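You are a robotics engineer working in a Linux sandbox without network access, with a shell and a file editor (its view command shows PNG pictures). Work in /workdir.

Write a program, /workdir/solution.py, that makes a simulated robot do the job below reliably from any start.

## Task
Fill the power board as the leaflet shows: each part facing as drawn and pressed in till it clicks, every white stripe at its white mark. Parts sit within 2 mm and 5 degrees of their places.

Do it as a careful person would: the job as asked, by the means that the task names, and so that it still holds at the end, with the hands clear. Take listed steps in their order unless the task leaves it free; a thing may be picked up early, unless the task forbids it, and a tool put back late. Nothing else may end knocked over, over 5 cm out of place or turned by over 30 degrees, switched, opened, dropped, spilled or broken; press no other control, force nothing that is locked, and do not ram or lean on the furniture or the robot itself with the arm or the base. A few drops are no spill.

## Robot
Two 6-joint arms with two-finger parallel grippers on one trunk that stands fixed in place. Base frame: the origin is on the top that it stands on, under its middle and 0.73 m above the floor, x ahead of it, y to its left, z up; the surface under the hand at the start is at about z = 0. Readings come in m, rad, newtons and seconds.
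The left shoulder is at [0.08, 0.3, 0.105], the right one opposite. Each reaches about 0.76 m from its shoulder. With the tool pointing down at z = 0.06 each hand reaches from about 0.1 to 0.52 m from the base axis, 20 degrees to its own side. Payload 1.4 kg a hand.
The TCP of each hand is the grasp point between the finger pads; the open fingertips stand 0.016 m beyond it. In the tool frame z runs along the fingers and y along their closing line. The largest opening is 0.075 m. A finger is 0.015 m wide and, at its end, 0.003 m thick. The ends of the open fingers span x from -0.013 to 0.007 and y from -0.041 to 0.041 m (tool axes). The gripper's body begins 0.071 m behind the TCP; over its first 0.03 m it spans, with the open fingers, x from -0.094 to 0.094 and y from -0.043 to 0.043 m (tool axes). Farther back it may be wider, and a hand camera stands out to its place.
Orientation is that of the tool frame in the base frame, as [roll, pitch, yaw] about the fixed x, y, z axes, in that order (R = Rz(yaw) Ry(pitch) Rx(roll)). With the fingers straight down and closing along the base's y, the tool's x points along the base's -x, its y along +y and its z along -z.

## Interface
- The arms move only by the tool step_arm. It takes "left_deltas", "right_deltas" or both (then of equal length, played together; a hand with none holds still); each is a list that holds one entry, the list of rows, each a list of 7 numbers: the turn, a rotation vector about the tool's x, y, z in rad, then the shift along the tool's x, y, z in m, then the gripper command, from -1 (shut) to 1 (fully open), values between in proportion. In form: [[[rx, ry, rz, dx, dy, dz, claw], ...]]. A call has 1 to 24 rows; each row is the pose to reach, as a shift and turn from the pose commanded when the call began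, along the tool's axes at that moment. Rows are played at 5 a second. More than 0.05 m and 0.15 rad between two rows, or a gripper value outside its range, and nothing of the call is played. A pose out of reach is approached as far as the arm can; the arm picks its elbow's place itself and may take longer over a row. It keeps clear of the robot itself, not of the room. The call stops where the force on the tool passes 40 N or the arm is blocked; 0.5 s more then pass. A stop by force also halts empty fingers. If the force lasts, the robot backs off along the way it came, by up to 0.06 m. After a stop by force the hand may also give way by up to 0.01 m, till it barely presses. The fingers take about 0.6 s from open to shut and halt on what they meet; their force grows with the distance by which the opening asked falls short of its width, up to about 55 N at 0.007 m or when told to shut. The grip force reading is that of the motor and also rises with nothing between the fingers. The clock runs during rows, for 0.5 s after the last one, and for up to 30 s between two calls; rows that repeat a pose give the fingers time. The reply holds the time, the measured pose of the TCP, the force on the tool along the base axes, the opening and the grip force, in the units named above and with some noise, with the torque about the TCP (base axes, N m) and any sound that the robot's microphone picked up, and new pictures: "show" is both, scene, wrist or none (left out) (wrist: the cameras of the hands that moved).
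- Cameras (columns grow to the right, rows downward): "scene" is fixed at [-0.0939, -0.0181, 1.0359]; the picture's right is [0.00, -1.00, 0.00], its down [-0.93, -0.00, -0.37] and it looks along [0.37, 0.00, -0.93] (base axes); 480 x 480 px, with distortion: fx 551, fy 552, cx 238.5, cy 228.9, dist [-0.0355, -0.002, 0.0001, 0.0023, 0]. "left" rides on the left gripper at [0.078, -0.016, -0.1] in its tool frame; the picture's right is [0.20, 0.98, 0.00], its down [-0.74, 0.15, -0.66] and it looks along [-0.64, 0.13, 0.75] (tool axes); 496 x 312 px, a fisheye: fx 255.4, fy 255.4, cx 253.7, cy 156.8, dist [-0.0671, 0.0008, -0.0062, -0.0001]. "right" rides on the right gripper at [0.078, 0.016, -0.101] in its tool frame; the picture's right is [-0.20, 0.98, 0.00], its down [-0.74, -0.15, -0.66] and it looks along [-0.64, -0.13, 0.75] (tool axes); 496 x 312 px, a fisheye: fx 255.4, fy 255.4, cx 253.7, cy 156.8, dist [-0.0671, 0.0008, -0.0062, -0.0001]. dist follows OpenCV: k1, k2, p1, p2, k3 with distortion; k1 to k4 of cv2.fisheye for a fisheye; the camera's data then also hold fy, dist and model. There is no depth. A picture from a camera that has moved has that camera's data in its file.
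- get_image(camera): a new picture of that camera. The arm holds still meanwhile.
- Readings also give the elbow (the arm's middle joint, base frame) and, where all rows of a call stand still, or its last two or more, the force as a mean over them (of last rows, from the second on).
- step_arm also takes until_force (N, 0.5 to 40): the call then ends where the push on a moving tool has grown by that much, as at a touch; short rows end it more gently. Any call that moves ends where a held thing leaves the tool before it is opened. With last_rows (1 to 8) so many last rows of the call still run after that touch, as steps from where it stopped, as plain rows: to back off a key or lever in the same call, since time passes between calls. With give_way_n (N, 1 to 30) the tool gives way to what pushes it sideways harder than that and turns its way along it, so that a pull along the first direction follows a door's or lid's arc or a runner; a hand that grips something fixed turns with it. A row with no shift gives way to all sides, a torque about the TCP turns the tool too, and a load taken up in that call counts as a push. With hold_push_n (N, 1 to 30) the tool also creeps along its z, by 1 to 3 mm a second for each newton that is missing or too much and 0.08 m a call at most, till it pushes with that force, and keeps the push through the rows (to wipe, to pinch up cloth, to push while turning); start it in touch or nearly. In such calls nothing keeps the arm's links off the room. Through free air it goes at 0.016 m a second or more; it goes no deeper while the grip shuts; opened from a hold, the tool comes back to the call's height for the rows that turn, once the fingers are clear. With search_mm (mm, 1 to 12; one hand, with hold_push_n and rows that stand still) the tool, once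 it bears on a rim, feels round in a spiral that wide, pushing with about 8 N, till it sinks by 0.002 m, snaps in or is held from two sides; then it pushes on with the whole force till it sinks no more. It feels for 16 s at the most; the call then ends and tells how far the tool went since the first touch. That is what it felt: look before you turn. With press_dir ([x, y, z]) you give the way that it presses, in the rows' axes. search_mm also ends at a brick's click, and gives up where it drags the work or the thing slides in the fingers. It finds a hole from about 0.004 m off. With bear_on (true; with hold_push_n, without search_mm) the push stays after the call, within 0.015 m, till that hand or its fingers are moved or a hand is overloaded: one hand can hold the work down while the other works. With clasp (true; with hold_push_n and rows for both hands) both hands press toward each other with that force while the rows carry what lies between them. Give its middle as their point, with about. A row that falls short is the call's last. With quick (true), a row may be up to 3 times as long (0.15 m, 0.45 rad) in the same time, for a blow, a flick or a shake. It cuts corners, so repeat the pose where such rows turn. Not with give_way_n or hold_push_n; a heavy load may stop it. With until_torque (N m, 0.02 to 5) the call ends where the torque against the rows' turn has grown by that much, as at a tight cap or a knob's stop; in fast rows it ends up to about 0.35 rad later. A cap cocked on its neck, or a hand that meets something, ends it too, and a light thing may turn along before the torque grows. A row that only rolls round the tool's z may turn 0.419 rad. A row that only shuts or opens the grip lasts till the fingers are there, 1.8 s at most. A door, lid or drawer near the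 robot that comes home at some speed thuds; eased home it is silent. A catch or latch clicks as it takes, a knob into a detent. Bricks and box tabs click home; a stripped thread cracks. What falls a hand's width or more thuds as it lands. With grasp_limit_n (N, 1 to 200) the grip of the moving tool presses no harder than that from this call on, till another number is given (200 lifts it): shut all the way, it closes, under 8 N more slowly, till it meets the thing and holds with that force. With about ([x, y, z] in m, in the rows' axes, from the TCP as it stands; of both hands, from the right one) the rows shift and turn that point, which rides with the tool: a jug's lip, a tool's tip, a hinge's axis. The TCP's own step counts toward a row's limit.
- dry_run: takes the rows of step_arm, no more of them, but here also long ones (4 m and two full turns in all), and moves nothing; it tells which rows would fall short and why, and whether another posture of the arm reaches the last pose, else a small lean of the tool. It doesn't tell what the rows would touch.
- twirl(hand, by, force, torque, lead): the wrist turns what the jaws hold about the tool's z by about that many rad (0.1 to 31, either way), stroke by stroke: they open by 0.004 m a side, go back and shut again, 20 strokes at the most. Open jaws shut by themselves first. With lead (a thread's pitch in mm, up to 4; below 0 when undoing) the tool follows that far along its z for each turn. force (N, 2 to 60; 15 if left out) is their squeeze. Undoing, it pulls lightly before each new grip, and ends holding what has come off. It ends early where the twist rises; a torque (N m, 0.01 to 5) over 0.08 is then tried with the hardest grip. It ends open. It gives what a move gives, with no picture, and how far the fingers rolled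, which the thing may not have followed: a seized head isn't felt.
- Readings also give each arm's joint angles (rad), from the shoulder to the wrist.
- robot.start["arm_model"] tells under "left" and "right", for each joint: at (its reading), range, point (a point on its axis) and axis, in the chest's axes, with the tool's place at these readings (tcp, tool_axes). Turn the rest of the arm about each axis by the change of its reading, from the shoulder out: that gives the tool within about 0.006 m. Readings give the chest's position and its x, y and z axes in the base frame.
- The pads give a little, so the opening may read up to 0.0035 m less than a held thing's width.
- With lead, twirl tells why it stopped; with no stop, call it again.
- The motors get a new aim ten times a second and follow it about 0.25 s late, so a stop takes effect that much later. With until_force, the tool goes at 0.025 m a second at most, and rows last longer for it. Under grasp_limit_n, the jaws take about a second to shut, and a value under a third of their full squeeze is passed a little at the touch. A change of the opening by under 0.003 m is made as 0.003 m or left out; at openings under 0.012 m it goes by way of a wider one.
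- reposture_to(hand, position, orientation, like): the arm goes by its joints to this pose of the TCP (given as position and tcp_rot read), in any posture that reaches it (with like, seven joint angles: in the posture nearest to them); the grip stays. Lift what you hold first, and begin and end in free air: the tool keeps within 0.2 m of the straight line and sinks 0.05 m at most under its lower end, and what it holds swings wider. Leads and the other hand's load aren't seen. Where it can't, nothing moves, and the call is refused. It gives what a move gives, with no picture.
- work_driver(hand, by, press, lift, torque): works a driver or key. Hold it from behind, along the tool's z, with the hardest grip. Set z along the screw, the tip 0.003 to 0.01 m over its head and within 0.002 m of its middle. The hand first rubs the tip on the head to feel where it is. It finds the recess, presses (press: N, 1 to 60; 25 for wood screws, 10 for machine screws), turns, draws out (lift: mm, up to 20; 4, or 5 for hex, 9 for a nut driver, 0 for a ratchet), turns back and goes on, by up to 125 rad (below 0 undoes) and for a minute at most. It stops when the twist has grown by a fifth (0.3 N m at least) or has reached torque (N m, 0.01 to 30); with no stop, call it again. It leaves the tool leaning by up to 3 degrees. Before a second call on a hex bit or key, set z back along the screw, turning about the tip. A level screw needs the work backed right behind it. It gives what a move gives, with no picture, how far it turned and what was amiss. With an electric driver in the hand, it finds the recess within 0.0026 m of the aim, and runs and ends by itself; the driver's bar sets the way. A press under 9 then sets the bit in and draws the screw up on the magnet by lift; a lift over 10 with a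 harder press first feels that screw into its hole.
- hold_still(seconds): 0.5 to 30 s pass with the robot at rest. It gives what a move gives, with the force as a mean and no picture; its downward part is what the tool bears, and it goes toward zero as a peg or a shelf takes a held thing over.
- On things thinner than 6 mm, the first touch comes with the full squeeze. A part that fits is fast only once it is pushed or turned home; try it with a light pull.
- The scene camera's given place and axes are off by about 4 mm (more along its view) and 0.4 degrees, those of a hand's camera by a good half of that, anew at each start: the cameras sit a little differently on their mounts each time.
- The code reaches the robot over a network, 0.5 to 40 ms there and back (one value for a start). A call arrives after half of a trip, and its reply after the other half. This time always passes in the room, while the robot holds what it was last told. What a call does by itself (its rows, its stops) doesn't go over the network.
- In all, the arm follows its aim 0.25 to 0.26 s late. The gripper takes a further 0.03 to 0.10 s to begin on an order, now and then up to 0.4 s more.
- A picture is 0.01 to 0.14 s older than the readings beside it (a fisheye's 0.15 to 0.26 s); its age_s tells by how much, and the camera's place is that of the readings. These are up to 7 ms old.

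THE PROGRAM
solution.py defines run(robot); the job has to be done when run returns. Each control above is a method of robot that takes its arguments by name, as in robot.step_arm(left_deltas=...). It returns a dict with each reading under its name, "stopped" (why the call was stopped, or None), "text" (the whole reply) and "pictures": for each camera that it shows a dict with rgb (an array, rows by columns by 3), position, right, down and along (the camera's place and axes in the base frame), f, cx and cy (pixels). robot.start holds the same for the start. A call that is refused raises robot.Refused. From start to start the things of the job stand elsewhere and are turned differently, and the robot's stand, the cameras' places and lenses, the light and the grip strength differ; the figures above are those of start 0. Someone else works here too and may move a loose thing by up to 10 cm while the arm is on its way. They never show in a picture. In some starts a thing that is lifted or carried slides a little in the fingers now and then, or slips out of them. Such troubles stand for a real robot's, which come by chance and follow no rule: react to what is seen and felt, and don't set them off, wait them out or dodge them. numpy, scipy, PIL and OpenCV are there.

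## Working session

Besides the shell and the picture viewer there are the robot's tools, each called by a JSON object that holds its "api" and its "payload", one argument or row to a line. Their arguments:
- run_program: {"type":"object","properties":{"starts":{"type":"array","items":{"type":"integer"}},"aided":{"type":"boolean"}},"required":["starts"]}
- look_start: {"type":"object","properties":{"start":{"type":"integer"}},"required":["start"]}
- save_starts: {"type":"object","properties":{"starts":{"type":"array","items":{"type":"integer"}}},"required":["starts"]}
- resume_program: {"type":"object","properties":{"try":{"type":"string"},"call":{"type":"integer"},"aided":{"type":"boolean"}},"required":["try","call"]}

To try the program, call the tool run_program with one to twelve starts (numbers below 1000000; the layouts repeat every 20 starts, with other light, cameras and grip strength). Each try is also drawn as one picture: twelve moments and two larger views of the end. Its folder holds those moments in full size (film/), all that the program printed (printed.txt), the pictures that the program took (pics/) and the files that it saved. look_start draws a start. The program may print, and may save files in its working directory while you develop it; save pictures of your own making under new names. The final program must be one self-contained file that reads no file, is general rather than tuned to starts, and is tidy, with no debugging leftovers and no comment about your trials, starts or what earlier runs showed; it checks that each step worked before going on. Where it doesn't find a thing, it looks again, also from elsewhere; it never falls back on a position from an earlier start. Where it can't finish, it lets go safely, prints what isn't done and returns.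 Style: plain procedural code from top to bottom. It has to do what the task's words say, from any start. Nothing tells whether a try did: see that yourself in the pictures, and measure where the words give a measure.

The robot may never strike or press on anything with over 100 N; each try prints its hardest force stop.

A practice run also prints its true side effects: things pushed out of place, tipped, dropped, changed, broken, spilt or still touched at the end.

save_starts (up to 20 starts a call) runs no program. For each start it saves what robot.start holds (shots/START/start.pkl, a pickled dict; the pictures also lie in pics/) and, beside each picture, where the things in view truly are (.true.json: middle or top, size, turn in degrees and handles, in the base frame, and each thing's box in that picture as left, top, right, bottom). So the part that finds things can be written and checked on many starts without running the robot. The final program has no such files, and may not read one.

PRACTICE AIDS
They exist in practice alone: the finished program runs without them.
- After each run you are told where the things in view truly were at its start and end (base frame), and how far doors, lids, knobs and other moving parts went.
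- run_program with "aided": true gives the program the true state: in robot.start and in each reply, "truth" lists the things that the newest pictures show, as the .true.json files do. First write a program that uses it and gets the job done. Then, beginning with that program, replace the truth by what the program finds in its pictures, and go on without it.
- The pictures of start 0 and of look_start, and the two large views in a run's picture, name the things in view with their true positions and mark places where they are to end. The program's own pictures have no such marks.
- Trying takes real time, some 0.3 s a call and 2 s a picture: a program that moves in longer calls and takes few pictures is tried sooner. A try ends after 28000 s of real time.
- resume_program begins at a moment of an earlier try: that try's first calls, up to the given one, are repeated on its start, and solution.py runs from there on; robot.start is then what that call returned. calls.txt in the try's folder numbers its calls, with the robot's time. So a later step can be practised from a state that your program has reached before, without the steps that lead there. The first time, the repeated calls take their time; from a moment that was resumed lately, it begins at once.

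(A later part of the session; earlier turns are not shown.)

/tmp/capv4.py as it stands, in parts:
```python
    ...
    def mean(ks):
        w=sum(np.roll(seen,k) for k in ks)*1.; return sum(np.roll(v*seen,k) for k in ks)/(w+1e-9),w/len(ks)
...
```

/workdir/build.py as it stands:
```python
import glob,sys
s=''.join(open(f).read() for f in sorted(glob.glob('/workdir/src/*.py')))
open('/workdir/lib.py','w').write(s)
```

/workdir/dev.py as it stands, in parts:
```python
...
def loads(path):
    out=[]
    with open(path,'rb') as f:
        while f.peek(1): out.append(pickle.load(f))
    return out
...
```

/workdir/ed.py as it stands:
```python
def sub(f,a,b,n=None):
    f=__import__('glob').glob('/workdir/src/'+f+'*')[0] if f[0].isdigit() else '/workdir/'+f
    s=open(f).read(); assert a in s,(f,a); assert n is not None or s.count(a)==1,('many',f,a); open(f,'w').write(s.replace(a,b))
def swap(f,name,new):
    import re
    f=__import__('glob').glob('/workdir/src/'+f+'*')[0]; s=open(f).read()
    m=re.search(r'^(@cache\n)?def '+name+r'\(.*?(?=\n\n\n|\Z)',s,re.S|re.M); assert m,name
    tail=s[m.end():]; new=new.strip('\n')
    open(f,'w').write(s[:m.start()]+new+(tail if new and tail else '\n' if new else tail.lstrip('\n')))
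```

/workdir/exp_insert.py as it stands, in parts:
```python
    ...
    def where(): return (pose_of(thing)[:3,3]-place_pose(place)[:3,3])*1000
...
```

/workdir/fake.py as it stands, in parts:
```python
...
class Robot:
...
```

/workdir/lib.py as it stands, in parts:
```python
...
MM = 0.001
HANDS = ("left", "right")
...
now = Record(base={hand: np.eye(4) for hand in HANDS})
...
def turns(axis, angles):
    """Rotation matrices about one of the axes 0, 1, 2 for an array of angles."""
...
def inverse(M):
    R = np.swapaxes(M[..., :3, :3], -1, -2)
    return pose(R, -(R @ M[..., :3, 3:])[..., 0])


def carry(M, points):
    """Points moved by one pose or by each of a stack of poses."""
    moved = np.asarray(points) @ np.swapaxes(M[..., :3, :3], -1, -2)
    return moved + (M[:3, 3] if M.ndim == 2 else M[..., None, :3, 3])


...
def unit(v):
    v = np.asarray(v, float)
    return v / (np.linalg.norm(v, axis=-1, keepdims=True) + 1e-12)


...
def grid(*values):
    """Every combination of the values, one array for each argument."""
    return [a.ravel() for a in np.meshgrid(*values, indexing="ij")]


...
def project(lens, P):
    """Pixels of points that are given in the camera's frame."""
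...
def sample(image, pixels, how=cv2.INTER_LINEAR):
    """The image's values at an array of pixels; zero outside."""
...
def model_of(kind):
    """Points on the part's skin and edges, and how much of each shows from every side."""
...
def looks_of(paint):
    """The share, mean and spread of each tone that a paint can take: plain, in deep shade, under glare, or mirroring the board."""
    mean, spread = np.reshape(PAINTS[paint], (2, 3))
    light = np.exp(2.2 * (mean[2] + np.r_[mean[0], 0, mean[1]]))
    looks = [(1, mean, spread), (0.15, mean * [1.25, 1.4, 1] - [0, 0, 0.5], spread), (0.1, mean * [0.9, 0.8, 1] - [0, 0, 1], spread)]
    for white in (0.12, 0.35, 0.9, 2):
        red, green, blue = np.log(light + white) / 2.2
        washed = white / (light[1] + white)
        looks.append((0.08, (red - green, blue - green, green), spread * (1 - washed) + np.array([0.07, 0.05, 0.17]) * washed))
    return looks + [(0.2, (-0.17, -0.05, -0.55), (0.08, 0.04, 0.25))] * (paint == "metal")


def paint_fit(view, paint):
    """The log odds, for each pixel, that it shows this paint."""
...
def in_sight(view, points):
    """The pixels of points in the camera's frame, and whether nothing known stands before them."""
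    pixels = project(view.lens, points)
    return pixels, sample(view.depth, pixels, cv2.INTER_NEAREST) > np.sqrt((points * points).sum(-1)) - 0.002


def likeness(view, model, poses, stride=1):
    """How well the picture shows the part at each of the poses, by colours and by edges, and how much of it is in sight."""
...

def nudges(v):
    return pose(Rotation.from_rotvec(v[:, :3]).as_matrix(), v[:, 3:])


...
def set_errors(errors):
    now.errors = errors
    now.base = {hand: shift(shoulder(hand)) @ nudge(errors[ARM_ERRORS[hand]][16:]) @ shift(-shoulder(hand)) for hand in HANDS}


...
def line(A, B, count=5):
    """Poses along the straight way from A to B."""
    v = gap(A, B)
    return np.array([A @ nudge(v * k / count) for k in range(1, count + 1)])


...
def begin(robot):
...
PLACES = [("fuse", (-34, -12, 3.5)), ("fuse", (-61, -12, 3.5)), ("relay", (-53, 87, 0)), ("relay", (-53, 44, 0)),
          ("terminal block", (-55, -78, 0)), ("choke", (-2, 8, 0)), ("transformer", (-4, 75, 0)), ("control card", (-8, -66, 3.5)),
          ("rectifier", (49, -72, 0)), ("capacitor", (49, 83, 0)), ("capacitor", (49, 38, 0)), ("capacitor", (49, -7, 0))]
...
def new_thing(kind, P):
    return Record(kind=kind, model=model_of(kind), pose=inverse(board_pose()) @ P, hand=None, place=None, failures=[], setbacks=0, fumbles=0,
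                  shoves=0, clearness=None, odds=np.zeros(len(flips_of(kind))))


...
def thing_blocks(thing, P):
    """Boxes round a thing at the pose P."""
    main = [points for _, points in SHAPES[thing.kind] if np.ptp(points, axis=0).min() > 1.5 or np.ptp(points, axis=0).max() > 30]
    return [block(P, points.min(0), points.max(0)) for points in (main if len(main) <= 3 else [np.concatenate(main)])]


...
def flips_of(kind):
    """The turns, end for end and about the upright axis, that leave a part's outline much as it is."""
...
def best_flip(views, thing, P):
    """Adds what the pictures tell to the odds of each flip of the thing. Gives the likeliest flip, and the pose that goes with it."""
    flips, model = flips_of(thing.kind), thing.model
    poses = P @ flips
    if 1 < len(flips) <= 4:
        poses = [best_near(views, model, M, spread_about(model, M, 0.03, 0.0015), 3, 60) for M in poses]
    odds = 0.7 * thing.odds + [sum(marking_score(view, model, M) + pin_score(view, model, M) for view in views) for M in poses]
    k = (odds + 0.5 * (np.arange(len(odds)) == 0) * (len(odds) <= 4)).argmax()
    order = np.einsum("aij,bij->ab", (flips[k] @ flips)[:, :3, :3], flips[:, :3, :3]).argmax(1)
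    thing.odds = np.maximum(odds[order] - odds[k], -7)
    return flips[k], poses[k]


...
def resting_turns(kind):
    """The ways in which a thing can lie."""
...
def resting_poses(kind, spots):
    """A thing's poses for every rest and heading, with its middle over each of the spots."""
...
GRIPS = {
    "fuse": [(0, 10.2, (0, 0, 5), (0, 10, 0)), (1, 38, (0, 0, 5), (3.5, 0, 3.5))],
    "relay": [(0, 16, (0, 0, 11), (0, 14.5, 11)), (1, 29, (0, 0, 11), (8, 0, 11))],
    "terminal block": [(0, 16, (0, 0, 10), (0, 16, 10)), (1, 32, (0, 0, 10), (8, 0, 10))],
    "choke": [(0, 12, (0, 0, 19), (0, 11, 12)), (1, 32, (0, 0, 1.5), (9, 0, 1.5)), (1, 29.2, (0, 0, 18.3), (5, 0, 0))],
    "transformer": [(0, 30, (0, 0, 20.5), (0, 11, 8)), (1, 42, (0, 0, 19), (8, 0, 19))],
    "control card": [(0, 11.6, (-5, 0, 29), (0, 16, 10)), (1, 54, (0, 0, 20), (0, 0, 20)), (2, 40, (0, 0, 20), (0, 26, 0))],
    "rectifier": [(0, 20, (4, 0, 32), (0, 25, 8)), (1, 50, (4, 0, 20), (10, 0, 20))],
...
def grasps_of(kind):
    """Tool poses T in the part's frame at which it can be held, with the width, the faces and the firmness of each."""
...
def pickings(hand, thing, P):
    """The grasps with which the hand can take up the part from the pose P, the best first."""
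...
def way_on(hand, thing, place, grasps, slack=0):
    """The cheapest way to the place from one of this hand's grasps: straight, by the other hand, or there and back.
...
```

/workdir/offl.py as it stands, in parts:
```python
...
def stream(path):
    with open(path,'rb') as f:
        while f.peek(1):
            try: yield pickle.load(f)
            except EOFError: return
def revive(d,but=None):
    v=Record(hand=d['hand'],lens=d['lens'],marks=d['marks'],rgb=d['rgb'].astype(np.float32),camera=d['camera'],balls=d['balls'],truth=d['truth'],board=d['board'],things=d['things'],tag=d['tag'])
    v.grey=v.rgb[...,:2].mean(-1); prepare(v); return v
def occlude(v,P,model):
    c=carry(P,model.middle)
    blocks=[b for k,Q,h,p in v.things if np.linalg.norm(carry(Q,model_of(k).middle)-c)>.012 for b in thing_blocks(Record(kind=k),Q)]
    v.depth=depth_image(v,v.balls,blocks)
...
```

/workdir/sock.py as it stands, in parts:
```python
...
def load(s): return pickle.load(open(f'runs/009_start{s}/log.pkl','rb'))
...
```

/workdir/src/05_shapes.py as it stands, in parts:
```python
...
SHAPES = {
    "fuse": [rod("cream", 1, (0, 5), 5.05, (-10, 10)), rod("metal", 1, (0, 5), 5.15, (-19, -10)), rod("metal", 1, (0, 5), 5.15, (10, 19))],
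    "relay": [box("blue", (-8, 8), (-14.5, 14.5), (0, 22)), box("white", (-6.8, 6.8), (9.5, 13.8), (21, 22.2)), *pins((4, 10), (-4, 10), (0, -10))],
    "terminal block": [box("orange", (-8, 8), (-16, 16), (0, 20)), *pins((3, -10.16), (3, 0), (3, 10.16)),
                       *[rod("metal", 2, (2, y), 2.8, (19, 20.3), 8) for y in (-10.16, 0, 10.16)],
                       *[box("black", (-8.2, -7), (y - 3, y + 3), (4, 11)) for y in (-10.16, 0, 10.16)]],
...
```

```bash
cd /workdir && cat > /tmp/e.py <<'E'
from ed import *
sub('15','''def nudges(v):''','''def tab_scores(view, P):
    """For each turn of a capacitor about its axis, in steps of 10 degrees: the log odds that its white tab bridges the dark rim of its top there."""
    M, (angle, radius) = inverse(view.camera) @ P, grid(np.arange(72) * np.pi / 36, np.arange(12, 15.1, 0.5) * MM)
    pixels, seen = in_sight(view, carry(M, 0.0502 * Z - radius[:, None] * turns(2, angle)[:, :, 0]))
    grey, seen = sample(view.tone, pixels)[:, 2].reshape(72, -1), seen.reshape(72, -1)[:, :4].all(1) * 1.0
    bridged = grey[:, 2:].min(1) - 0.7 * grey[:, :3].mean(1)
    shares, sums = ([np.mean([np.roll(values, k) for k in steps], 0) for steps in (range(-3, 4), range(6, 10), range(-9, -5))] for values in (seen, seen * bridged))
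    tab, before, after = np.divide(sums, np.add(shares, 1e-9))
    beside = np.where(shares[1] * shares[2] > 0, np.maximum(before, after), before + after)
    weight = shares[0] * np.minimum(shares[1] + shares[2], 1) * seen.mean() * (unit(inverse(M)[:3, 3] - 0.05 * Z)[2] > 0.25)
    return (np.clip((tab - beside - 0.15) / 0.035, -3.5, 7) * weight)[::2]


def nudges(v):''')
sub('45','''for M in poses]
    k = (odds''','''for M in poses]
    if thing.kind == "capacitor":
        odds += sum(np.r_[tab_scores(view, poses[0]), tab_scores(view, poses[36])] for view in views)
    k = (odds''')
E
PYTHONPATH=. python /tmp/e.py && python build.py && cat > /tmp/capev2.py <<'E'
from offl import *
D=pickle.load(open('/tmp/capset.pkl','rb')); E=pickle.load(open('/tmp/capev.pkl','rb')); m=model_of('capacitor'); F=flips_of('capacitor'); M=[]
for o,e in zip(D,E):
    v=revive(o['vd']); occlude(v,o['P'],m); P=o['P']@F[5]
    S=np.r_[np.roll(tab_scores(v,P),5),np.roll(tab_scores(v,P@F[36]),-5)]+e['old']
    M.append([S[[35,0,1]].max()-S[3:34].max(),S[[35,0,1]].max()-S[36:].max(),o['own']])
M=np.array(M)
for w in (1,0): print(np.percentile(M[M[:,2]==w,:2],[0,2,10,50],axis=0).T.round(1))
E
time PYTHONPATH=.:$PYTHONPATH python /tmp/capev2.py; cat runs/022_start17/printed.txt;  awk '/^FILL 7/{f=1} /^FILL 8/{f=0} f' runs/022_start17/trace.txt | grep -e 'fit#' -e '=>' -e landed -e way -e '^[A-Z]' -e watch -e pressed -e aim| cut -c1-130 | head -60
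```

```text
[[ 1.2  3.1  9.  12.3]
 [ 8.9 10.5 12.4 14.3]]
[[-1.  -0.   3.4  4.9]
 [-1.  -0.  -0.   2.5]]
True S12+14 100.9
0 fus E0.9 E1.0 Pr top 12N Ir2 90s 
1 fus Pr top 12N Ir1 46s 
2 rel E0.9 E0.8 Pl Hl 17N Ir2 94s 
3 rel Pl Hl 17N Ir1 79s 
4 ter E1.1 Pr Hr Hl Hr blk Il!1 Hl Hr Dl? E0.9(6/17) Pl? Pl Hl 12N Ir1 266s 
5 cho E1.1 Pl Hl 12N Ir3 110s 
6 tra E1.2 Pr Hr 12N Il1 84s 
7 con E1.3 Pr Hr Il? Il!8 Il!8 Dl? E1.3(2/180) Gr? E1.1(1/180) Gr? E1.4(0/178) Gr? E1.2(1/180) Gr? lose-con S4+1 E1.4(1/180) Gr? 424s FAILED
8 rec E0.9(6/178) Pr? Pr Hr Hl 17N Ir1 111s 
9 cap E1.2 E1.4(6/0) E1.3 Pl? Pl Hl 17N Ir1 122s 
10 cap Pl Hl? Hl blk 17N Ir3 126s 
11 cap Pl Hl 17N Ir1 90s 
VERDICT 7con:d281z-38a5t90
t1751 cpu255 mem466
FILL 7 control card
EXAMINE control card 870.7 [318,-264,18]
=> E1.3 [319,-264,20] [ 0. -7. -7. -7.]
  fit#111 examine
 way left 10 12.2 over w40 hold4.1 take w12 hold9.0
 way right 606 6.6 over w40 hold5.0 take w54 hold6.5
PICK right control card 884.0
  fit#112 contr s0.76 t[0.1,2.0,0.8] d[-1.0,1.4,0.4] [0.0,-7.0,-7.0,-7.0] true[1,0,-3]y-34t90
  fit#113 contr s0.79 t[-0.2,1.4,0.2] d[0.1,-0.0,-0.3] [0.0,-7.0,-7.0,-7.0] true[1,0,-3]y-34t90
  fit#114 contr s0.49 t[0.3,1.2,-0.4] d[0.8,0.2,-2.0] [0.0,-7.0,-7.0,-7.0] true[-1,-1,-2]y-34t90
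=> Pr
 way right 1 7.0 over w39 hold5.0 take w54 hold6.5
HAND_OVER right control card 901.6
  fit#115 contr s0.39 t[0.7,0.9,0.4] d[-0.7,0.5,-0.8] [0.0,-7.0,-7.0,-7.0] true[1,0,0]y163t43
  fit#116 contr s0.60 t[-0.1,7.3,0.1] d[0.5,0.2,-2.6] [0.0,-3.67,-2.33,-2.31] true[1,0,2]y163t43
  fit#117 contr s0.42 t[-0.3,-0.0,-0.1] d[0.7,-1.3,-0.6] [0.0,-5.11,-4.44,-7.0] true[0,1,1]y163t43
  fit#118 contr s0.92 t[-0.3,1.7,-0.1] d[-0.6,-0.0,-1.8] [0.0,-7.0,-6.21,-7.0] true[1,0,1]y163t43
=> Hr
 way left 1 1.6 direct w53 hold5.0
INSERT left control card 922.5
  fit#119 contr s0.81 t[1.9,16.4,-0.4] d[-7.4,-2.1,-5.9] [0.0,-7.0,-3.63,-7.0] true[8,2,7]y-90t5
=> Il?
 way left 1 5.1 direct w53 hold5.0
INSERT left control card 932.8
  fit#120 contr s1.12 t[0.3,3.0,0.0] d[-1.0,-0.3,-1.6] [0.0,-7.0,-5.36,-7.0] true[7,0,10]y-90t16
 watch True [35,-121,167] angle 42.6 cpu1.0
  fit#121 contr s0.57 t[0.1,-0.6,0.2] d[0.1,0.0,2.2] [0.0,-7.0,-7.0,-7.0] true[7,0,8]y-90t19
 aim [-0.0,0.0,0.0,0.1]
  fit#122 contr s0.49 t[-0.3,0.8,0.0] d[-0.3,-0.8,1.3]  true[6,1,6]y-90t18
 landed [0.2,-0.9,3.1,6.8] tilt [4,12]
 aim [-0.0,0.1,-0.0,-0.5]
  fit#123 contr s0.52 t[-0.1,-0.9,-0.6] d[0.3,-0.5,0.2]  true[6,1,7]y-91t19
 landed [1.3,1.3,3.8,-13.9] tilt [5,-19]
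 aim [-0.0,0.1,-0.2,-0.2]
  fit#124 contr s0.52 t[-0.1,-0.9,0.2] d[0.3,-0.2,-0.0]  true[5,1,7]y-89t18
 landed [0.8,0.7,6.7,8.8] tilt [-1,-18]
 aim [-0.1,0.0,-0.4,-1.1]
  fit#125 contr s0.61 t[0.5,0.7,1.2] d[-0.2,0.3,0.4]  true[6,1,6]y-90t17
 landed [-1.8,1.6,1.1,21.7] tilt [23,12]
  fit#126 contr s0.54 t[-0.6,0.8,-1.9] d[-0.3,-0.4,0.7]  true[6,1,6]y-89t17
 pressed [-4.3,3.9,-11.4,-2.4] tilt [34,41]
 aim [-0.1,0.0,-0.2,-0.9]
  fit#127 contr s0.48 t[-0.2,-2.2,0.4] d[0.7,0.4,0.8]  true[5,0,5]y-90t19
 landed [0.5,0.6,4.5,-0.8] tilt [0,-40]
 aim [-0.2,-0.1,-0.6,-1.1]
  fit#128 contr s0.52 t[0.1,-0.4,0.6] d[0.1,0.0,-0.2]  true[6,1,4]y-90t17
 landed [0.4,-0.1,6.2,2.8] tilt [0,-12]
 aim [-0.2,0.0,-0.8,-6.6]
  fit#129 contr s0.53 t[-0.3,0.1,-0.3] d[-0.0,0.2,0.9]  true[6,1,3]y-91t16
 landed [-0.8,0.3,5.4,-18.9] tilt [-1,-1]
  fit#130 contr s0.56 t[0.4,3.3,0.4] d[-1.1,0.2,0.1]  true[7,1,4]y-91t16
 pressed [-4.6,4.2,-9.6,-3.0] tilt [34,71]
 aim [-0.1,0.0,0.1,-8.4]
  fit#131 contr s0.45 t[-0.2,-2.8,-0.4] d[0.9,-0.0,0.5]  true[5,1,4]y-91t20
 landed [1.6,0.1,2.7,-22.2] tilt [10,-47]
  fit#132 contr s0.47 t[-0.0,-0.1,-0.5] d[0.0,-0.0,0.6]  true[5,0,3]y-91t19
 pressed [-1.5,2.1,-9.3,-19.8] tilt [24,-38]
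=> Il!8
 way left 1 12.3 direct w53 hold5.0
INSERT left control card 1023.9
real	0m15.640s
user	0m15.608s
sys	0m0.268s
```

```bash
cd /workdir; python fv.py 022_17 112-123; grep -n -A2 '"control card"' src/05_shapes.py | head -8; sed -n 1,30p src/05_shapes.py
```

```text
43:    "control card": [box("red", (-0.8, 0.8), (-27, 27), (0, 40)), box("gold", (-1, 1), (-26, 26), (0.2, 7)),
44-                     box("metal", (-10.8, -0.8), (-16, 16), (18.8, 39))],
45-    "rectifier": [box("metal", (-6, -2), (-25, 25), (0, 40)), box("black", (-11, -6), (-15, 15), (0, 24)), *pins((6, 18), (6, -18), (-9, 0)),


# ---------------------------------------------------------------- the parts (mm; they stand as on the board, front toward -x)

# Each paint's mean and spread of log(red / green), log(blue / green) and log(green / the bench's grey).
PAINTS = {"blue": (-0.44, 0.5, -0.65, 0.17, 0.13, 0.3), "navy": (-0.03, 0.19, -1.05, 0.05, 0.08, 0.4), "orange": (0.64, -0.66, -0.55, 0.12, 0.22, 0.28),
          "red": (0.95, 0.06, -1.1, 0.3, 0.08, 0.35), "yellow": (0.17, -0.92, -0.2, 0.05, 0.25, 0.3), "gold": (0.36, -0.4, -0.3, 0.15, 0.18, 0.28),
          "winding": (0.15, -0.35, -0.85, 0.32, 0.15, 0.4), "black": (0, 0.03, -1.3, 0.04, 0.06, 0.4), "white": (-0.01, 0.02, 0, 0.04, 0.06, 0.3),
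          "cream": (0.03, -0.045, 0.12, 0.02, 0.025, 0.25), "metal": (-0.015, 0.03, -0.3, 0.03, 0.04, 0.42),
          "pink": (0.3, 0.1, -0.2, 0.06, 0.05, 0.25), "slate": (-0.01, 0.08, -0.7, 0.03, 0.04, 0.25)}


def box(paint, xs, ys, zs):
    return paint, np.stack(grid(xs, ys, zs), -1)


def rod(paint, axis, middle, radius, ends, sides=16, arc=(0, 360)):
    """A round bar, or a slice of one, along an axis; middle holds its other two coordinates. The radius may differ from end to end."""
    angle, k = grid(np.radians(np.linspace(*arc, sides + 1)), np.arange(len(ends)))
    rim = np.stack([np.cos(angle), np.sin(angle)], -1) * np.broadcast_to(radius, len(ends))[k, None]
    return paint, np.insert(rim + middle, axis, np.array(ends)[k], 1)


def pins(*places):
    return [rod("metal", 2, place, 0.65, (-5, 0), 4) for place in places]


def rounded_box(paint, xs, ys, zs, radius):
    inner = box(paint, *[(low + radius, high - radius) for low, high in (xs, ys, zs)])[1]
    return paint, (inner[:, None] + radius * unit(np.stack(grid(*[(-1, 0, 1)] * 3), -1))).reshape(-1, 3)
```

View /workdir/v/a.png

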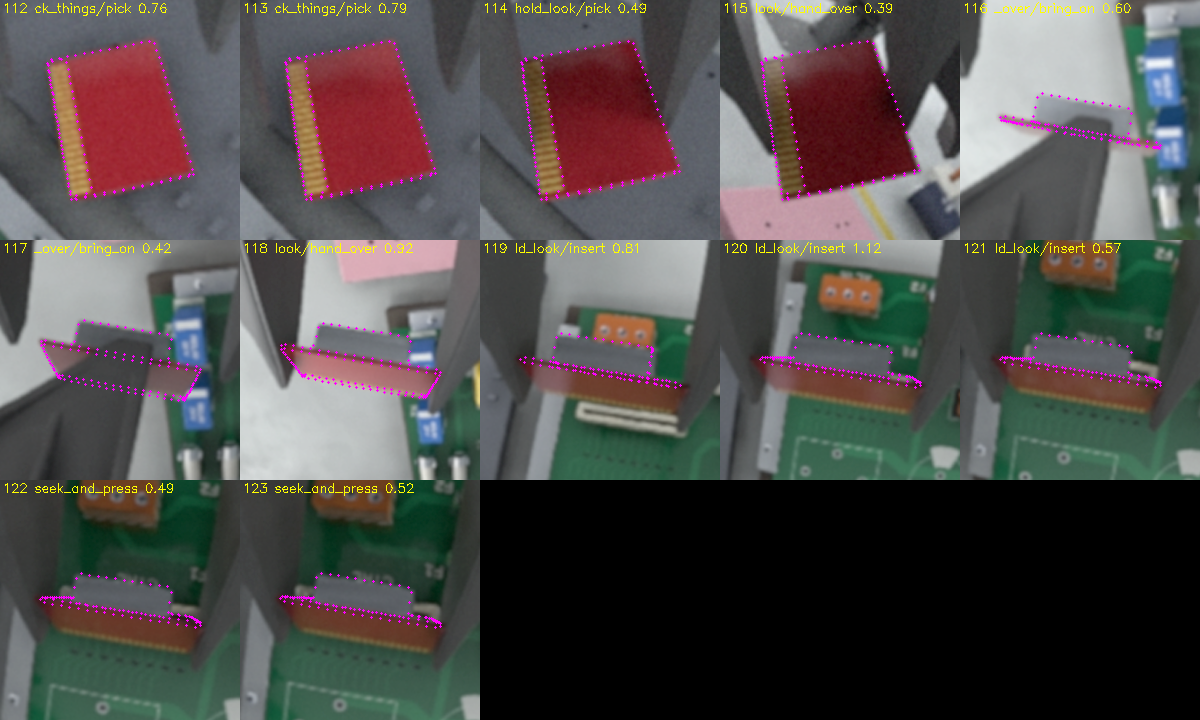

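```bash
cd /workdir && cat > /tmp/card.py <<'E'
from offl import *
d='runs/022_start17'; F=loads(d+'/fits.pkl'); m=model_of('control card')
need={F[i][k] for i in(118,119,120,121) for k in('n','n2')}; V={n:vd for n,vd in enumerate(stream(d+'/views.pkl')) if n in need}
rel=inverse(V[F[118]['n']]['camera'])@F[118]['P']
for i in(119,120,121):
    f=F[i]; vs=[revive(V[n]) for n in sorted({f['n'],f['n2']})]; good=vs[0].camera@rel
    for v in vs:
        occlude(v,f['P'],m); print(i,v.hand,np.array(likeness(v,m,np.array([f['P'],good]))).round(2).tolist())
    v=vs[0]; pts=np.stack(grid([.0008],np.linspace(-.022,.022,9),np.linspace(.012,.034,5)),-1); px=project(v.lens,carry(inverse(v.camera)@good,pts))
    print(np.percentile(sample(v.tone,px),[10,50,90],axis=0).round(2).tolist(),sample(paint_fit(v,'red'),px).mean())
v=vs[1]; im=v.rgb.astype(np.uint8).copy()
im=cv2.resize(im,None,fx=2,fy=2)
for P,c in((f['P'],(255,0,255)),(good,(0,255,255))):
    for p in project(v.lens,carry(inverse(v.camera)@P,m.edge)): cv2.circle(im,tuple((p*2+.5).astype(int)),1,c,-1)
cv2.imwrite('v/a.png',im[...,::-1])
E
PYTHONPATH=.:$PYTHONPATH python /tmp/card.py
```

```text
119 left [[0.72, 0.57], [1.0, 0.98]]
[[0.41, -0.42, -1.17], [0.63, -0.33, -1.1], [0.69, 0.03, -0.66]] -1.0446136
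120 left [[0.97, 0.61], [1.0, 0.98]]
[[0.5, -0.38, -1.11], [0.6, -0.25, -1.04], [0.7, 0.02, -0.8]] -1.2047917
121 left [[0.83, 0.35], [1.0, 0.98]]
121 right [[0.04, 0.33], [0.66, 0.81]]
[[0.53, -0.42, -1.12], [0.6, -0.3, -1.01], [0.65, -0.23, -0.92]] -1.8628157
```

View /workdir/v/a.png

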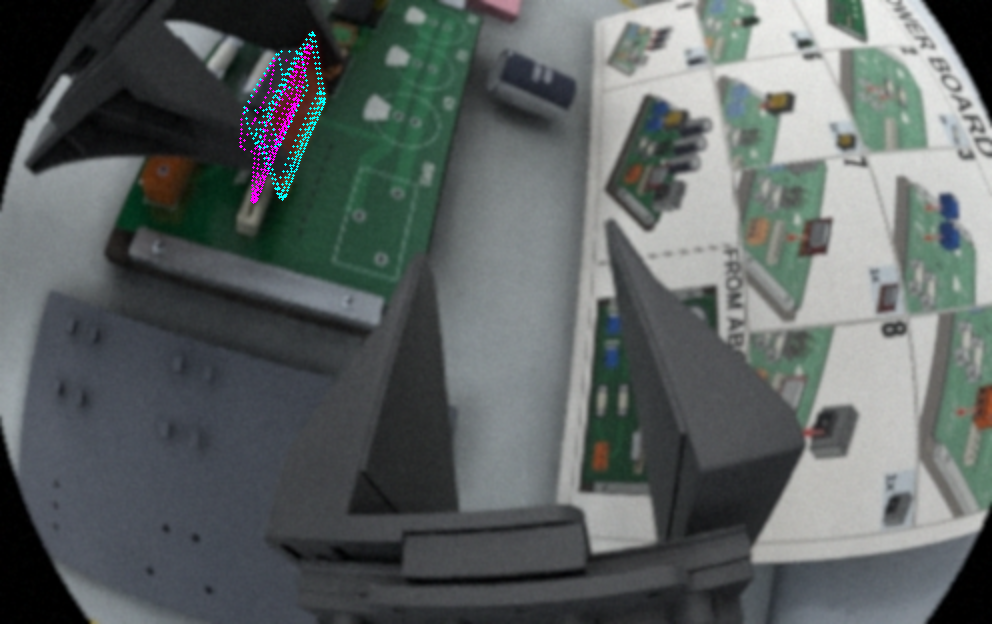

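```bash
cd /workdir && cat > /tmp/e.py <<'E'
from ed import *
sub('15','''    return looks + [(0.2, (-0.17, -0.05, -0.55), (0.08, 0.04, 0.25))] * (paint == "metal")''','''    if np.hypot(*mean[:2]) > 0.5:
        looks.append((0.2, mean - [0.33, 0.3, 0], np.clip(spread, 0.13, [0.17, 0.25, 0.3])))
    return looks + [(0.2, (-0.17, -0.05, -0.55), (0.08, 0.04, 0.25))] * (paint == "metal")''')
sub('15','plain, in deep shade, under glare, or mirroring the board.','plain, in deep shade, under glare, or in the green of the board.')
E
PYTHONPATH=. python /tmp/e.py && python build.py && PYTHONPATH=.:$PYTHONPATH python /tmp/card.py; sed -n 8,11p src/25_room.py; sed -n 51,62p src/25_room.py;  awk '/^FILL 7/{f=1} /^FILL 8/{f=0} f' runs/022_start17/trace.txt | awk '/^PUT_DOWN/{f=1} f' | grep -v view | cut -c1-150 | head -42
```

```text
119 left [[0.76, 0.99], [1.0, 0.98]]
[[0.41, -0.42, -1.17], [0.63, -0.33, -1.1], [0.69, 0.03, -0.66]] 0.71779513
120 left [[0.98, 1.2], [1.0, 0.98]]
[[0.5, -0.38, -1.11], [0.6, -0.25, -1.04], [0.7, 0.02, -0.8]] 1.4640005
121 left [[0.83, 1.0], [1.0, 0.98]]
121 right [[0.11, 0.82], [0.66, 0.81]]
[[0.53, -0.42, -1.12], [0.6, -0.3, -1.01], [0.65, -0.23, -0.92]] 1.0737092
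BENCH = [(-79, 79, -121, 121, 14), (-75.5, 75.5, -111, 111, 21.5), (-61, 61, 106, 121, 25), (-61, 61, -121, -106, 25),
         (-6, 26, 384, 416, 80), (-118, -62, 432, 478, 39), (-55, 75, -470, -340, 44), (-131, -89, -533, -347, 27), (-140, 105, -780, -505, 28),
         (-25, 55, 478, 590, 112), (-140, 60, 480, 700, 25)]
LEAFLETS = [(-800, -352), (-221, 221), (318, 820)]
def foot_blocks():
    return [block(shift([0.06, y, 0]), *box) for y in (-0.3, 0.3) for box in (((-40, -100, 0), (40, 100, 22)), ((-45, -45, 0), (55, 45, 140)))]


def fixed_blocks():
    """The table, the robot's feet and mast, and the fittings round the board."""
    level, base = board_pose() @ shift(-now.errors[2] * Z), np.eye(4)
    blocks = [block(base, (-2000, -2000, -500), (2000, 2000, 0)), block(base, (-45, -45, 0), (45, 45, 25)),
              block(base, (-25, -25, 0), (25, 25, 900)), *foot_blocks()]
    blocks += [block(level, (x0, y0, 0), (x1, y1, top)) for x0, x1, y0, y1, top in BENCH]
    return blocks + [block(level @ pose(turn(0.55 * Y), [0.176, 0, 0]), (0, y0, 0), (200, y1, 320)) for y0, y1 in LEAFLETS]

PUT_DOWN left  1102.3
    1105.0 follow/travel  ['stops so far: 1,the hardest at 40 N'] l p[159.5,-0.4,72.0] e[-9,-23,12,-7,-14,7] f[2.0,-3.8,1.1] w53.1
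    1107.8 follow/glide  ['stops so far: 1,the hardest at 40 N'] l p[159.2,2.5,24.6] e[-7,20,12,-22,-11,-15] f[-1.5,1.3,4.3] w53.1
    1109.5 grip/let_go  ['stops so far: 1,the hardest at 40 N'] l p[158.8,2.5,25.0] e[-8,21,13,-23,-11,-14] f[-0.5,-0.3,0.5] w69.0
    1111.0 follow/glide  ['stops so far: 1,the hardest at 40 N'] l p[159.6,3.1,39.7] e[-4,-23,-16,8,-10,-6] f[0.2,0.0,-2.0] w69.0
    1112.5 follow/glide  ['stops so far: 1,the hardest at 40 N'] l p[158.7,3.0,75.2] e[8,-19,-19,9,-10,12] f[0.8,0.1,-2.7] w69.0
=> Dl?
EXAMINE control card 1112.5 [137,-11,19]
    1116.5 follow/travel  ['stops so far: 1,the hardest at 40 N'] l p[299.5,419.6,169.4] e[-9,-16,-22,16,7,12] f[-0.3,-1.1,-1.7] w69.0
    1119.2 follow/travel  ['stops so far: 1,the hardest at 40 N'] r p[155.0,-28.5,109.9] e[3,-13,4,-8,9,-9] f[1.9,2.9,1.4] w49.9
    1122.8 follow/travel  ['stops so far: 1,the hardest at 40 N'] r p[150.7,-5.2,82.7] e[3,13,-12,12,8,-10] f[-0.5,-3.2,-1.5] w49.9
=> E1.3(2/180) [145,-4,8] [ 0. -7. -7. -7.]
  fit#143 examine
 way left 0 None
 way right 0 None
SHOVE right control card 1122.8
    1132.0 grip/shove  ['stops so far: 1,the hardest at 40 N'] r p[150.5,-4.5,82.8] e[3,12,-11,12,7,-6] f[-1.3,-2.6,0.3] w0.0
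    1134.9 follow/travel  ['stops so far: 1,the hardest at 40 N'] r p[179.7,-4.4,69.6] e[-8,14,-12,-9,7,10] f[-2.6,-4.9,-1.0] w0.0
  fit#144 contr s1.28 t[-0.3,-0.5,-0.9] d[0.4,0.5,-1.5] [0.0,-7.0,-7.0,-7.0] true[0,-1,0]y-62t90
    1137.3 follow/glide  ['stops so far: 1,the hardest at 40 N'] r p[180.2,-3.6,43.4] e[-6,13,17,-13,-9,7] f[0.0,0.9,2.0] w0.0
  settle [0.1,0.1,-0.1][1.1,-0.4,0.9] -> [0.1,0.1,-0.1][1.1,-0.4,0.9]
  fit#145 contr s1.22 t[-0.0,0.2,-0.4] d[-0.5,-0.4,0.0] [0.0,-7.0,-7.0,-7.0] true[1,-1,0]y-62t90
    1139.5 follow/glide  ['stops so far: 1,the hardest at 40 N'] r p[178.8,-6.0,16.5] e[3,16,8,-7,9,-13] f[0.1,-1.6,3.6] w0.0
    1140.7 follow/settle  ['stops so far: 1,the hardest at 40 N'] r p[179.3,-5.2,18.5] e[3,-21,6,-9,8,-11] f[2.6,3.2,-0.6] w0.0
  settle [-0.0,-0.1,0.0][-1.1,0.0,-1.1] -> [0.1,0.4,0.3][-0.3,-0.1,0.9]
    1143.8 follow/shove  ['stops so far: 1,the hardest at 40 N'] r p[144.4,-9.0,18.0] e[6,-25,13,-13,-10,13] f[2.8,4.1,0.6] w0.0
    1145.3 follow/glide  ['stops so far: 1,the hardest at 40 N'] r p[143.2,-9.3,33.0] e[4,-21,-18,11,-8,8] f[1.0,1.0,-2.8] w0.0
    1146.9 follow/glide  ['stops so far: 1,the hardest at 40 N'] r p[145.4,-9.6,68.3] e[-4,-20,-18,11,6,-9] f[0.0,-0.3,-2.9] w0.0
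    1148.2 grip/shove  ['stops so far: 1,the hardest at 40 N'] r p[145.5,-11.0,68.8] e[-4,-20,-17,5,6,-5] f[-0.3,-0.1,-2.4] w29.9
=> Gr?
EXAMINE control card 1148.2 [113,-7,6]
    1150.6 follow/travel  ['stops so far: 1,the hardest at 40 N'] r p[137.4,-14.7,64.6] e[-8,-19,8,-9,-14,9] f[2.8,3.1,0.5] w29.9
    1153.9 follow/travel  ['stops so far: 1,the hardest at 40 N'] r p[137.6,-4.5,82.6] e[5,18,-18,11,11,-9] f[-1.2,-5.0,-1.3] w29.9
=> E1.1(1/180) [117,-5,7] [ 0. -7. -7. -7.]
  fit#146 examine
 way left 0 None
 way right 0 None
SHOVE right control card 1153.9
    1162.2 grip/shove  ['stops so far: 1,the hardest at 40 N'] r p[137.6,-3.8,82.8] e[4,17,-15,10,11,-6] f[-1.8,-3.1,-1.0] w0.0
    1164.2 follow/travel  ['stops so far: 1,the hardest at 40 N'] r p[152.2,-18.6,70.8] e[7,-18,10,-10,13,12] f[1.7,5.3,0.6] w0.0
  fit#147 contr s1.02 t[-0.2,0.5,-2.3] d[0.2,0.5,-0.2] [0.0,-5.04,-7.0,-7.0] true[0,0,0]y-83t90
    1166.5 follow/glide  ['stops so far: 1,the hardest at 40 N'] r p[151.4,-17.2,45.2] e[3,22,5,-4,8,12] f[1.0,0.1,1.0] w0.0
```

```bash
cd /workdir && cat > /tmp/e.py <<'E'
from ed import *
sub('50','''    "control card": [(0, 11.6, (-5, 0, 29), (0, 16, 10)), (1, 54, (0, 0, 20), (0, 0, 20)), (2, 40, (0, 0, 20), (0, 26, 0))],''','''    "control card": [(0, 11.6, (-5, 0, 29), (0, 16, 10)), (1, 32, (-7, 0, 29), (5, 0, 10)), (1, 54, (0, 0, 20), (0, 0, 20)),
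                     (2, 40, (0, 0, 20), (0, 26, 0))],''')
E
PYTHONPATH=. python /tmp/e.py && python build.py && cat > /tmp/rest.py <<'E'
from offl import *
import fake,sys
begin(fake.Robot(0)); now.errors[:4]=[.35,0,.021,0]; set_errors(now.errors); now.unseen=[]
part=int(sys.argv[1])
for kind in list(GRIPS)[part::2]:
    place=[k for k,_ in PLACES].index(kind); n=len(resting_turns(kind)); line=[]
    for r in (range(n) if kind!='capacitor' else (0,2,4,6,8,9)):
        res=''
        for spot,h in (((.19,0,0),1),((.19,0,0),9),((.35,.22,0),5),((.35,-.22,0),16)):
            Ps=resting_poses(kind,np.array([spot])); P=Ps.reshape(n,-1,4,4)[r,h%(len(Ps)//n)]
            t=new_thing(kind,P); now.things=[t]; opts=[(hd,pickings(hd,t,P)) for hd in HANDS]
            ways=[w for hd,g in opts if (w:=way_on(hd,t,place,g))]
            res+=' '+(f"{min(w.cost for w in ways):.0f}" if ways else 'p' if any(len(g.T) for _,g in opts) else '-')
        line.append(f"r{r}:{res}")
    print(kind,*line,sep=' | ',flush=True)
E
export OMP_NUM_THREADS=1 OPENBLAS_NUM_THREADS=1; time (PYTHONPATH=.:$PYTHONPATH python /tmp/rest.py 0 & PYTHONPATH=.:$PYTHONPATH python /tmp/rest.py 1; wait)
```

```text
fuse | r0: 4 4 4 4
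relay | r0: 5 6 6 6 | r1: 6 6 6 6 | r2: 0 0 0 0 | r3: 7 7 8 8 | r4: 9 8 9 8 | r5: 8 8 9 8
terminal block | r0: 6 6 6 7 | r1: 5 6 5 6 | r2: 0 0 0 0 | r3: 7 7 7 7 | r4: 9 8 9 7 | r5: 9 8 9 8
choke | r0: 6 6 6 6 | r1: 6 6 6 6 | r2: 0 0 0 0 | r3: 7 8 8 8 | r4: 12 11 11 12 | r5: 11 11 12 11
transformer | r0: 6 6 7 6 | r1: 5 6 6 6 | r2: 5 5 6 6 | r3: 6 5 6 5 | r4: 0 0 0 0 | r5: 7 7 7 7 | r6: 5 6 6 5 | r7: 5 5 6 6
control card | r0: 6 6 6 6 | r1: 6 6 6 7 | r2: 0 0 0 1 | r3: 8 7 7 8 | r4: 9 8 8 6 | r5: 8 9 8 8
rectifier | r0: 5 6 5 6 | r1: 6 7 7 8 | r2: 0 0 1 10 | r3: 8 7 7 8 | r4: - - - - | r5: - - - -
capacitor | r0: 5 6 7 6 | r2: 5 6 7 5 | r4: 5 5 7 5 | r6: 5 6 6 5 | r8: 0 0 0 1 | r9: 7 8 7 8
real	1m59.428s
user	3m25.357s
sys	0m12.635s
```

```bash
cd /workdir && sed -n 45,46p src/05_shapes.py; cat > /tmp/r2.py <<'E'
from offl import *
g=grasps_of('rectifier'); z=g.T[:,:3,2]
for w in (.02,.05):
    k=abs(g.width-w)<1e-6; print(w,k.sum(),sorted(set(np.degrees(np.arctan2(z[k,1 if w<.03 else 0],-z[k,2])).round().astype(int).tolist())))
print(len(thing_blocks(model_of('rectifier'),np.eye(4))))
E
PYTHONPATH=.:$PYTHONPATH python /tmp/r2.py
```

```text
    "rectifier": [box("metal", (-6, -2), (-25, 25), (0, 40)), box("black", (-11, -6), (-15, 15), (0, 24)), *pins((6, 18), (6, -18), (-9, 0)),
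                  *[box("metal", (-2, 14), (y - 0.8, y + 0.8), (0, 40)) for y in np.linspace(-24.2, 24.2, 9)]],
0.02 0 []
0.05 3240 [-180, -170, -160, -150, -140, -130, -120, -110, -100, -90, -80, -70, -60, -50, -40, -30, -20, -10, 0, 10, 20, 30, 40, 50, 60, 70, 80, 90, 100, 110, 120, 130, 140, 150, 160, 170]
1
```

```bash
cd /workdir && sed -n 33,42p src/05_shapes.py; cat > /tmp/r2.py <<'E'
from offl import *
for k in GRIPS:
    g=grasps_of(k); print(k,[p for p,pts in SHAPES[k] if np.ptp(pts,axis=0).min()>1.5 or np.ptp(pts,axis=0).max()>30],len(thing_blocks(model_of(k),np.eye(4))),{w:int((abs(g.width*1000-w)<1e-3).sum()) for _,w,_,_ in GRIPS[k]})
E
PYTHONPATH=.:$PYTHONPATH python /tmp/r2.py; cat runs/022_start13/printed.txt;  awk '/^FILL 8/{f=1} /^FILL 9/{f=0} f' runs/022_start13/trace.txt | grep -e 'fit#' -e '=>' -e landed -e way -e '^[A-Z]' -e watch -e pressed -e aim| cut -c1-130 | head -36; awk '/^FILL 6/{f=1} /^FILL 7/{f=0} f' runs/022_start13/trace.txt | grep -e 'fit#' -e '=>' -e landed -e way -e '^[A-Z]' -e watch -e pressed -e aim| cut -c1-130 | head -30
```

```text
SHAPES = {
    "fuse": [rod("cream", 1, (0, 5), 5.05, (-10, 10)), rod("metal", 1, (0, 5), 5.15, (-19, -10)), rod("metal", 1, (0, 5), 5.15, (10, 19))],
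    "relay": [box("blue", (-8, 8), (-14.5, 14.5), (0, 22)), box("white", (-6.8, 6.8), (9.5, 13.8), (21, 22.2)), *pins((4, 10), (-4, 10), (0, -10))],
    "terminal block": [box("orange", (-8, 8), (-16, 16), (0, 20)), *pins((3, -10.16), (3, 0), (3, 10.16)),
                       *[rod("metal", 2, (2, y), 2.8, (19, 20.3), 8) for y in (-10.16, 0, 10.16)],
                       *[box("black", (-8.2, -7), (y - 3, y + 3), (4, 11)) for y in (-10.16, 0, 10.16)]],
    "choke": [box("black", (-9, 9), (-16, 16), (0, 3)), rod("winding", 0, (0, 18.3), 14.6, (-6, 6), 20), rod("black", 0, (0, 18.3), 5, (-6.1, 6.1), 8), *pins((0, 9), (0, -9))],
    "transformer": [box("black", (-16, 16), (-21, 21), (0, 5)), box("black", (-8, 8), (-21, 21), (5, 38)),
                    rounded_box("yellow", (-15, 15), (-14.2, 14.2), (9.5, 31.5), 4), box("white", (-16.2, -12), (-4, 4), (0.5, 5.2)),
                    *pins((11, 7), (11, -7), (-11, 14), (-11, -14))],
fuse ['cream', 'metal', 'metal'] 3 {10.2: 308, 38: 648}
relay ['blue'] 1 {16: 2520, 29: 1080}
terminal block ['orange'] 1 {16: 2520, 32: 1080}
choke ['black', 'winding', 'black'] 3 {12: 784, 32: 360, 29.2: 216}
transformer ['black', 'black', 'yellow', 'white'] 1 {30: 1080, 42: 1512}
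control card ['red', 'gold', 'metal'] 3 {11.6: 2520, 32: 14, 54: 648, 40: 792}
rectifier ['metal', 'black', 'metal', 'metal', 'metal', 'metal', 'metal', 'metal', 'metal', 'metal', 'metal'] 1 {20: 0, 50: 3240}
capacitor ['navy', 'white', 'white'] 3 {35: 7776}
True S12+14 107.4
0 fus E1.0 E1.0 Pr top 12N Ir1 84s 
1 fus Pr top 12N Ir1 50s 
2 rel E1.1 E1.1 Pl Hl 17N Ir1 99s 
3 rel Pr Hr 17N Il1 73s 
4 ter E1.0 Pr Hr 12N Il2 91s 
5 cho E1.1 Pl Hl 12N Ir1 78s 
6 tra E1.1 Pr? E0.8 Pr? E1.0 Pr? E0.8 Pr? E1.0 Pr? E0.7 Gr? E0.7 Pr Hr 17N Il2 230s 
7 con E1.2 Pr Hr 7N Il1 75s 
8 rec E1.1 Pl Hl? Hl? Hl? Hl? Hl Ir? Dr? E0.6(4/90) Gr? E0.5(22/121) Pl! E0.7(3/180) Pr Hr Hl 17N Ir1 306s 
9 cap E1.4 E1.3 E1.3 Pr Hr 17N Il1 122s 
10 cap Pl? Pl Hl 17N Ir1 88s 
11 cap Pl? Pl Hl Hr blk 22Nt Il2 148s 
VERDICT ALL OK
t1558 cpu251 mem490
FILL 8 rectifier
EXAMINE rectifier 887.7 [234,-99,14]
=> E1.1 [233,-99,13] [ 0.  -7.  -0.8 -7. ]
  fit#108 examine
 way left 903 5.3 over w50 hold5.8 take w50 hold6.0
 way right 1192 6.2 over w50 hold5.7 take w50 hold5.6
PICK left rectifier 898.5
  fit#109 recti s0.82 t[0.1,-0.1,0.5] d[-1.0,-0.3,1.1] [0.0,-7.0,-1.62,-7.0] true[1,1,-1]y143t90
  fit#110 recti s0.78 t[0.4,0.0,-0.2] d[1.1,0.6,0.7] [0.0,-7.0,-3.01,-7.0] true[0,0,-1]y143t90
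  fit#111 recti s0.80 t[0.5,0.4,-0.6] d[-0.4,-0.1,-0.1] [0.0,-7.0,-5.01,-7.0] true[0,1,-2]y144t90
=> Pl
 way left 1 5.5 over w49 hold5.0 take w50 hold6.0
HAND_OVER left rectifier 929.0
  fit#112 recti s0.73 t[0.3,1.3,0.1] d[0.2,0.0,0.2] [0.0,-7.0,-6.44,-7.0] true[0,-1,-2]y-21t56
  fit#113 recti s0.51 t[179.6,-0.4,3.0] d[-2.4,-3.3,2.5] [0.0,-0.05,-0.72,-3.75] true[1,2,-4]y-21t56
=> Hl?
 way left 1 11.1 over w49 hold5.0 take w50 hold4.8
HAND_OVER left rectifier 941.8
  fit#114 recti s0.72 t[-179.7,-0.1,2.6] d[-2.3,-3.6,2.1] [0.0,-6.31,-2.54,-3.26] true[-2,-1,-1]y176t120
  fit#115 recti s0.56 t[-0.1,-0.0,0.3] d[-1.6,0.1,-1.3] [0.0,-7.0,-7.0,-6.24] true[0,-1,-1]y176t120
=> Hl?
 way left 1 5.5 over w49 hold5.0 take w50 hold6.0
HAND_OVER left rectifier 955.9
  fit#116 recti s0.73 t[0.2,1.4,-0.1] d[0.4,0.0,-0.3] [0.0,-7.0,-7.0,-6.86] true[0,0,-1]y-31t48
  fit#117 recti s0.13 t[-0.2,178.6,3.1] d[-2.4,0.1,6.6] [0.0,-1.52,-3.78,-1.06] true[2,0,-8]y-31t48
=> Hl?
 way left 1 12.8 over w49 hold5.0 take w50 hold6.0
HAND_OVER left rectifier 966.6
  fit#118 recti s0.79 t[-0.6,179.0,-0.3] d[2.4,-6.2,-1.2] [0.0,-6.1,-3.25,-1.83] true[0,0,-1]y-154t125
  fit#119 recti s0.92 t[0.2,-0.5,0.5] d[-1.0,0.3,-0.2] [0.0,-7.0,-7.0,-7.0] true[1,-1,-1]y-154t125
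=> Hl?
 way left 1 5.5 over w49 hold5.0 take w50 hold6.0
HAND_OVER left rectifier 979.4
  fit#120 recti s0.84 t[0.4,0.1,-0.0] d[0.2,0.0,0.0] [0.0,-7.0,-7.0,-7.0] true[1,0,-2]y-15t68
  fit#121 recti s0.47 t[-0.4,0.2,-0.2] d[-0.1,0.6,-1.4] [0.0,-3.84,-1.81,-0.53] true[0,-1,0]y-15t68
  fit#122 recti s0.45 t[-0.5,-0.0,-0.1] d[0.3,0.1,-0.8] [0.0,-1.52,-0.08,-0.74] true[0,0,-1]y-15t68
FILL 6 transformer
EXAMINE transformer 582.7 [222,-198,22]
=> E1.1 [222,-198,20] [ 0.  -7.  -4.3 -7. ]
  fit#68 examine
 way left 342 7.6 over w42 hold9.0 take w30 hold7.8
 way right 1663 5.6 over w42 hold8.8 take w30 hold5.8
PICK right transformer 591.1
  fit#69 trans s0.31 t[0.1,-1.2,-0.2] d[1.2,-0.5,0.9] [0.0,-6.78,-7.0,-7.0] true[-1,1,2]y67t139
=> Pr?
EXAMINE transformer 602.9 [222,-198,20]
=> E0.8 [223,-197,21] [ 0. -7. -7. -7.]
  fit#70 examine
 way left 350 7.1 over w42 hold9.1 take w30 hold7.8
 way right 1744 6.2 over w42 hold8.8 take w30 hold5.8
PICK right transformer 609.3
  fit#71 trans s0.31 t[1.5,-2.3,-0.3] d[0.1,-0.1,0.5] [0.0,-4.5,-7.0,-7.0] true[-1,0,0]y67t139
=> Pr?
EXAMINE transformer 616.7 [223,-197,21]
=> E1.0 [223,-198,23] [ 0.  -7.  -5.8 -7. ]
  fit#72 examine
 way left 351 7.1 over w42 hold9.1 take w30 hold7.8
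 way right 1757 5.8 over w42 hold8.8 take w30 hold5.8
PICK right transformer 625.0
  fit#73 trans s0.32 t[0.4,-2.6,0.2] d[-0.1,0.4,-0.6] [0.0,-5.59,-7.0,-7.0] true[0,0,0]y67t139
=> Pr?
EXAMINE transformer 631.4 [223,-198,23]
=> E0.8 [222,-198,23] [ 0. -7. -7. -7.]
  fit#74 examine
 way left 350 7.9 over w42 hold9.1 take w30 hold7.8
 way right 1733 5.7 over w42 hold8.8 take w30 hold5.8
```

```bash
cd /workdir && python fv.py 022_13 69 71 113 117 121-128; awk '/^FILL 8/{f=1} /^FILL 9/{f=0} f' runs/022_start13/trace.txt | grep -e 'fit#' -e '=>' -e landed -e way -e '^[A-Z]' -e watch -e pressed -e aim| cut -c1-130 | sed -n 37,62p
```

```text
  fit#123 recti s0.63 t[-0.2,-0.6,-0.4] d[-0.5,-0.2,0.8] [0.0,-0.91,-2.47,-3.72] true[0,0,0]y-15t65
=> Hl
 way right 1 0.1 direct w49 hold5.0
INSERT right rectifier 1001.6
  fit#124 recti s0.34 t[-3.3,3.8,-179.8] d[5.5,1.1,-0.3] [0.0,-0.71,-6.48,-4.37] true[-5,-1,0]y-90t6
=> Ir?
PUT_DOWN right  1005.3
=> Dr?
EXAMINE rectifier 1018.5 [155,-50,23]
=> E0.6(4/90) [154,-57,23] [ 0.  -4.4 -2.3 -6.4]
  fit#125 examine
 way left 0 None
 way right 0 None
SHOVE right rectifier 1024.2
  fit#126 recti s0.46 t[2.6,-1.0,1.0] d[3.6,2.1,-0.5] [0.0,-7.0,-1.87,-7.0] true[0,-1,1]y18t0
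  fit#127 recti s0.45 t[-0.9,-0.4,0.2] d[1.9,0.8,0.2] [0.0,-7.0,-1.3,-7.0] true[-2,-2,0]y18t0
=> Gr?
EXAMINE rectifier 1043.6 [179,-75,23]
=> E0.5(22/121) [174,-81,11] [ 0.  -7.  -1.5 -7. ]
  fit#128 examine
 way left 2228 5.4 over w50 hold8.7 take w50 hold6.0
 way right 1888 6.0 over w50 hold5.8 take w50 hold5.6
PICK left rectifier 1050.5
  fit#129 recti s0.47 t[-1.8,-0.1,-2.0] d[3.1,-3.0,0.1] [0.0,-7.0,-1.08,-7.0] true[-14,18,12]y45t0
  fit#130 recti s0.43 t[2.9,-0.3,3.2] d[0.4,-0.9,0.1] [0.0,-7.0,-1.06,-7.0] true[-11,18,12]y42t3
=> Pl!
```

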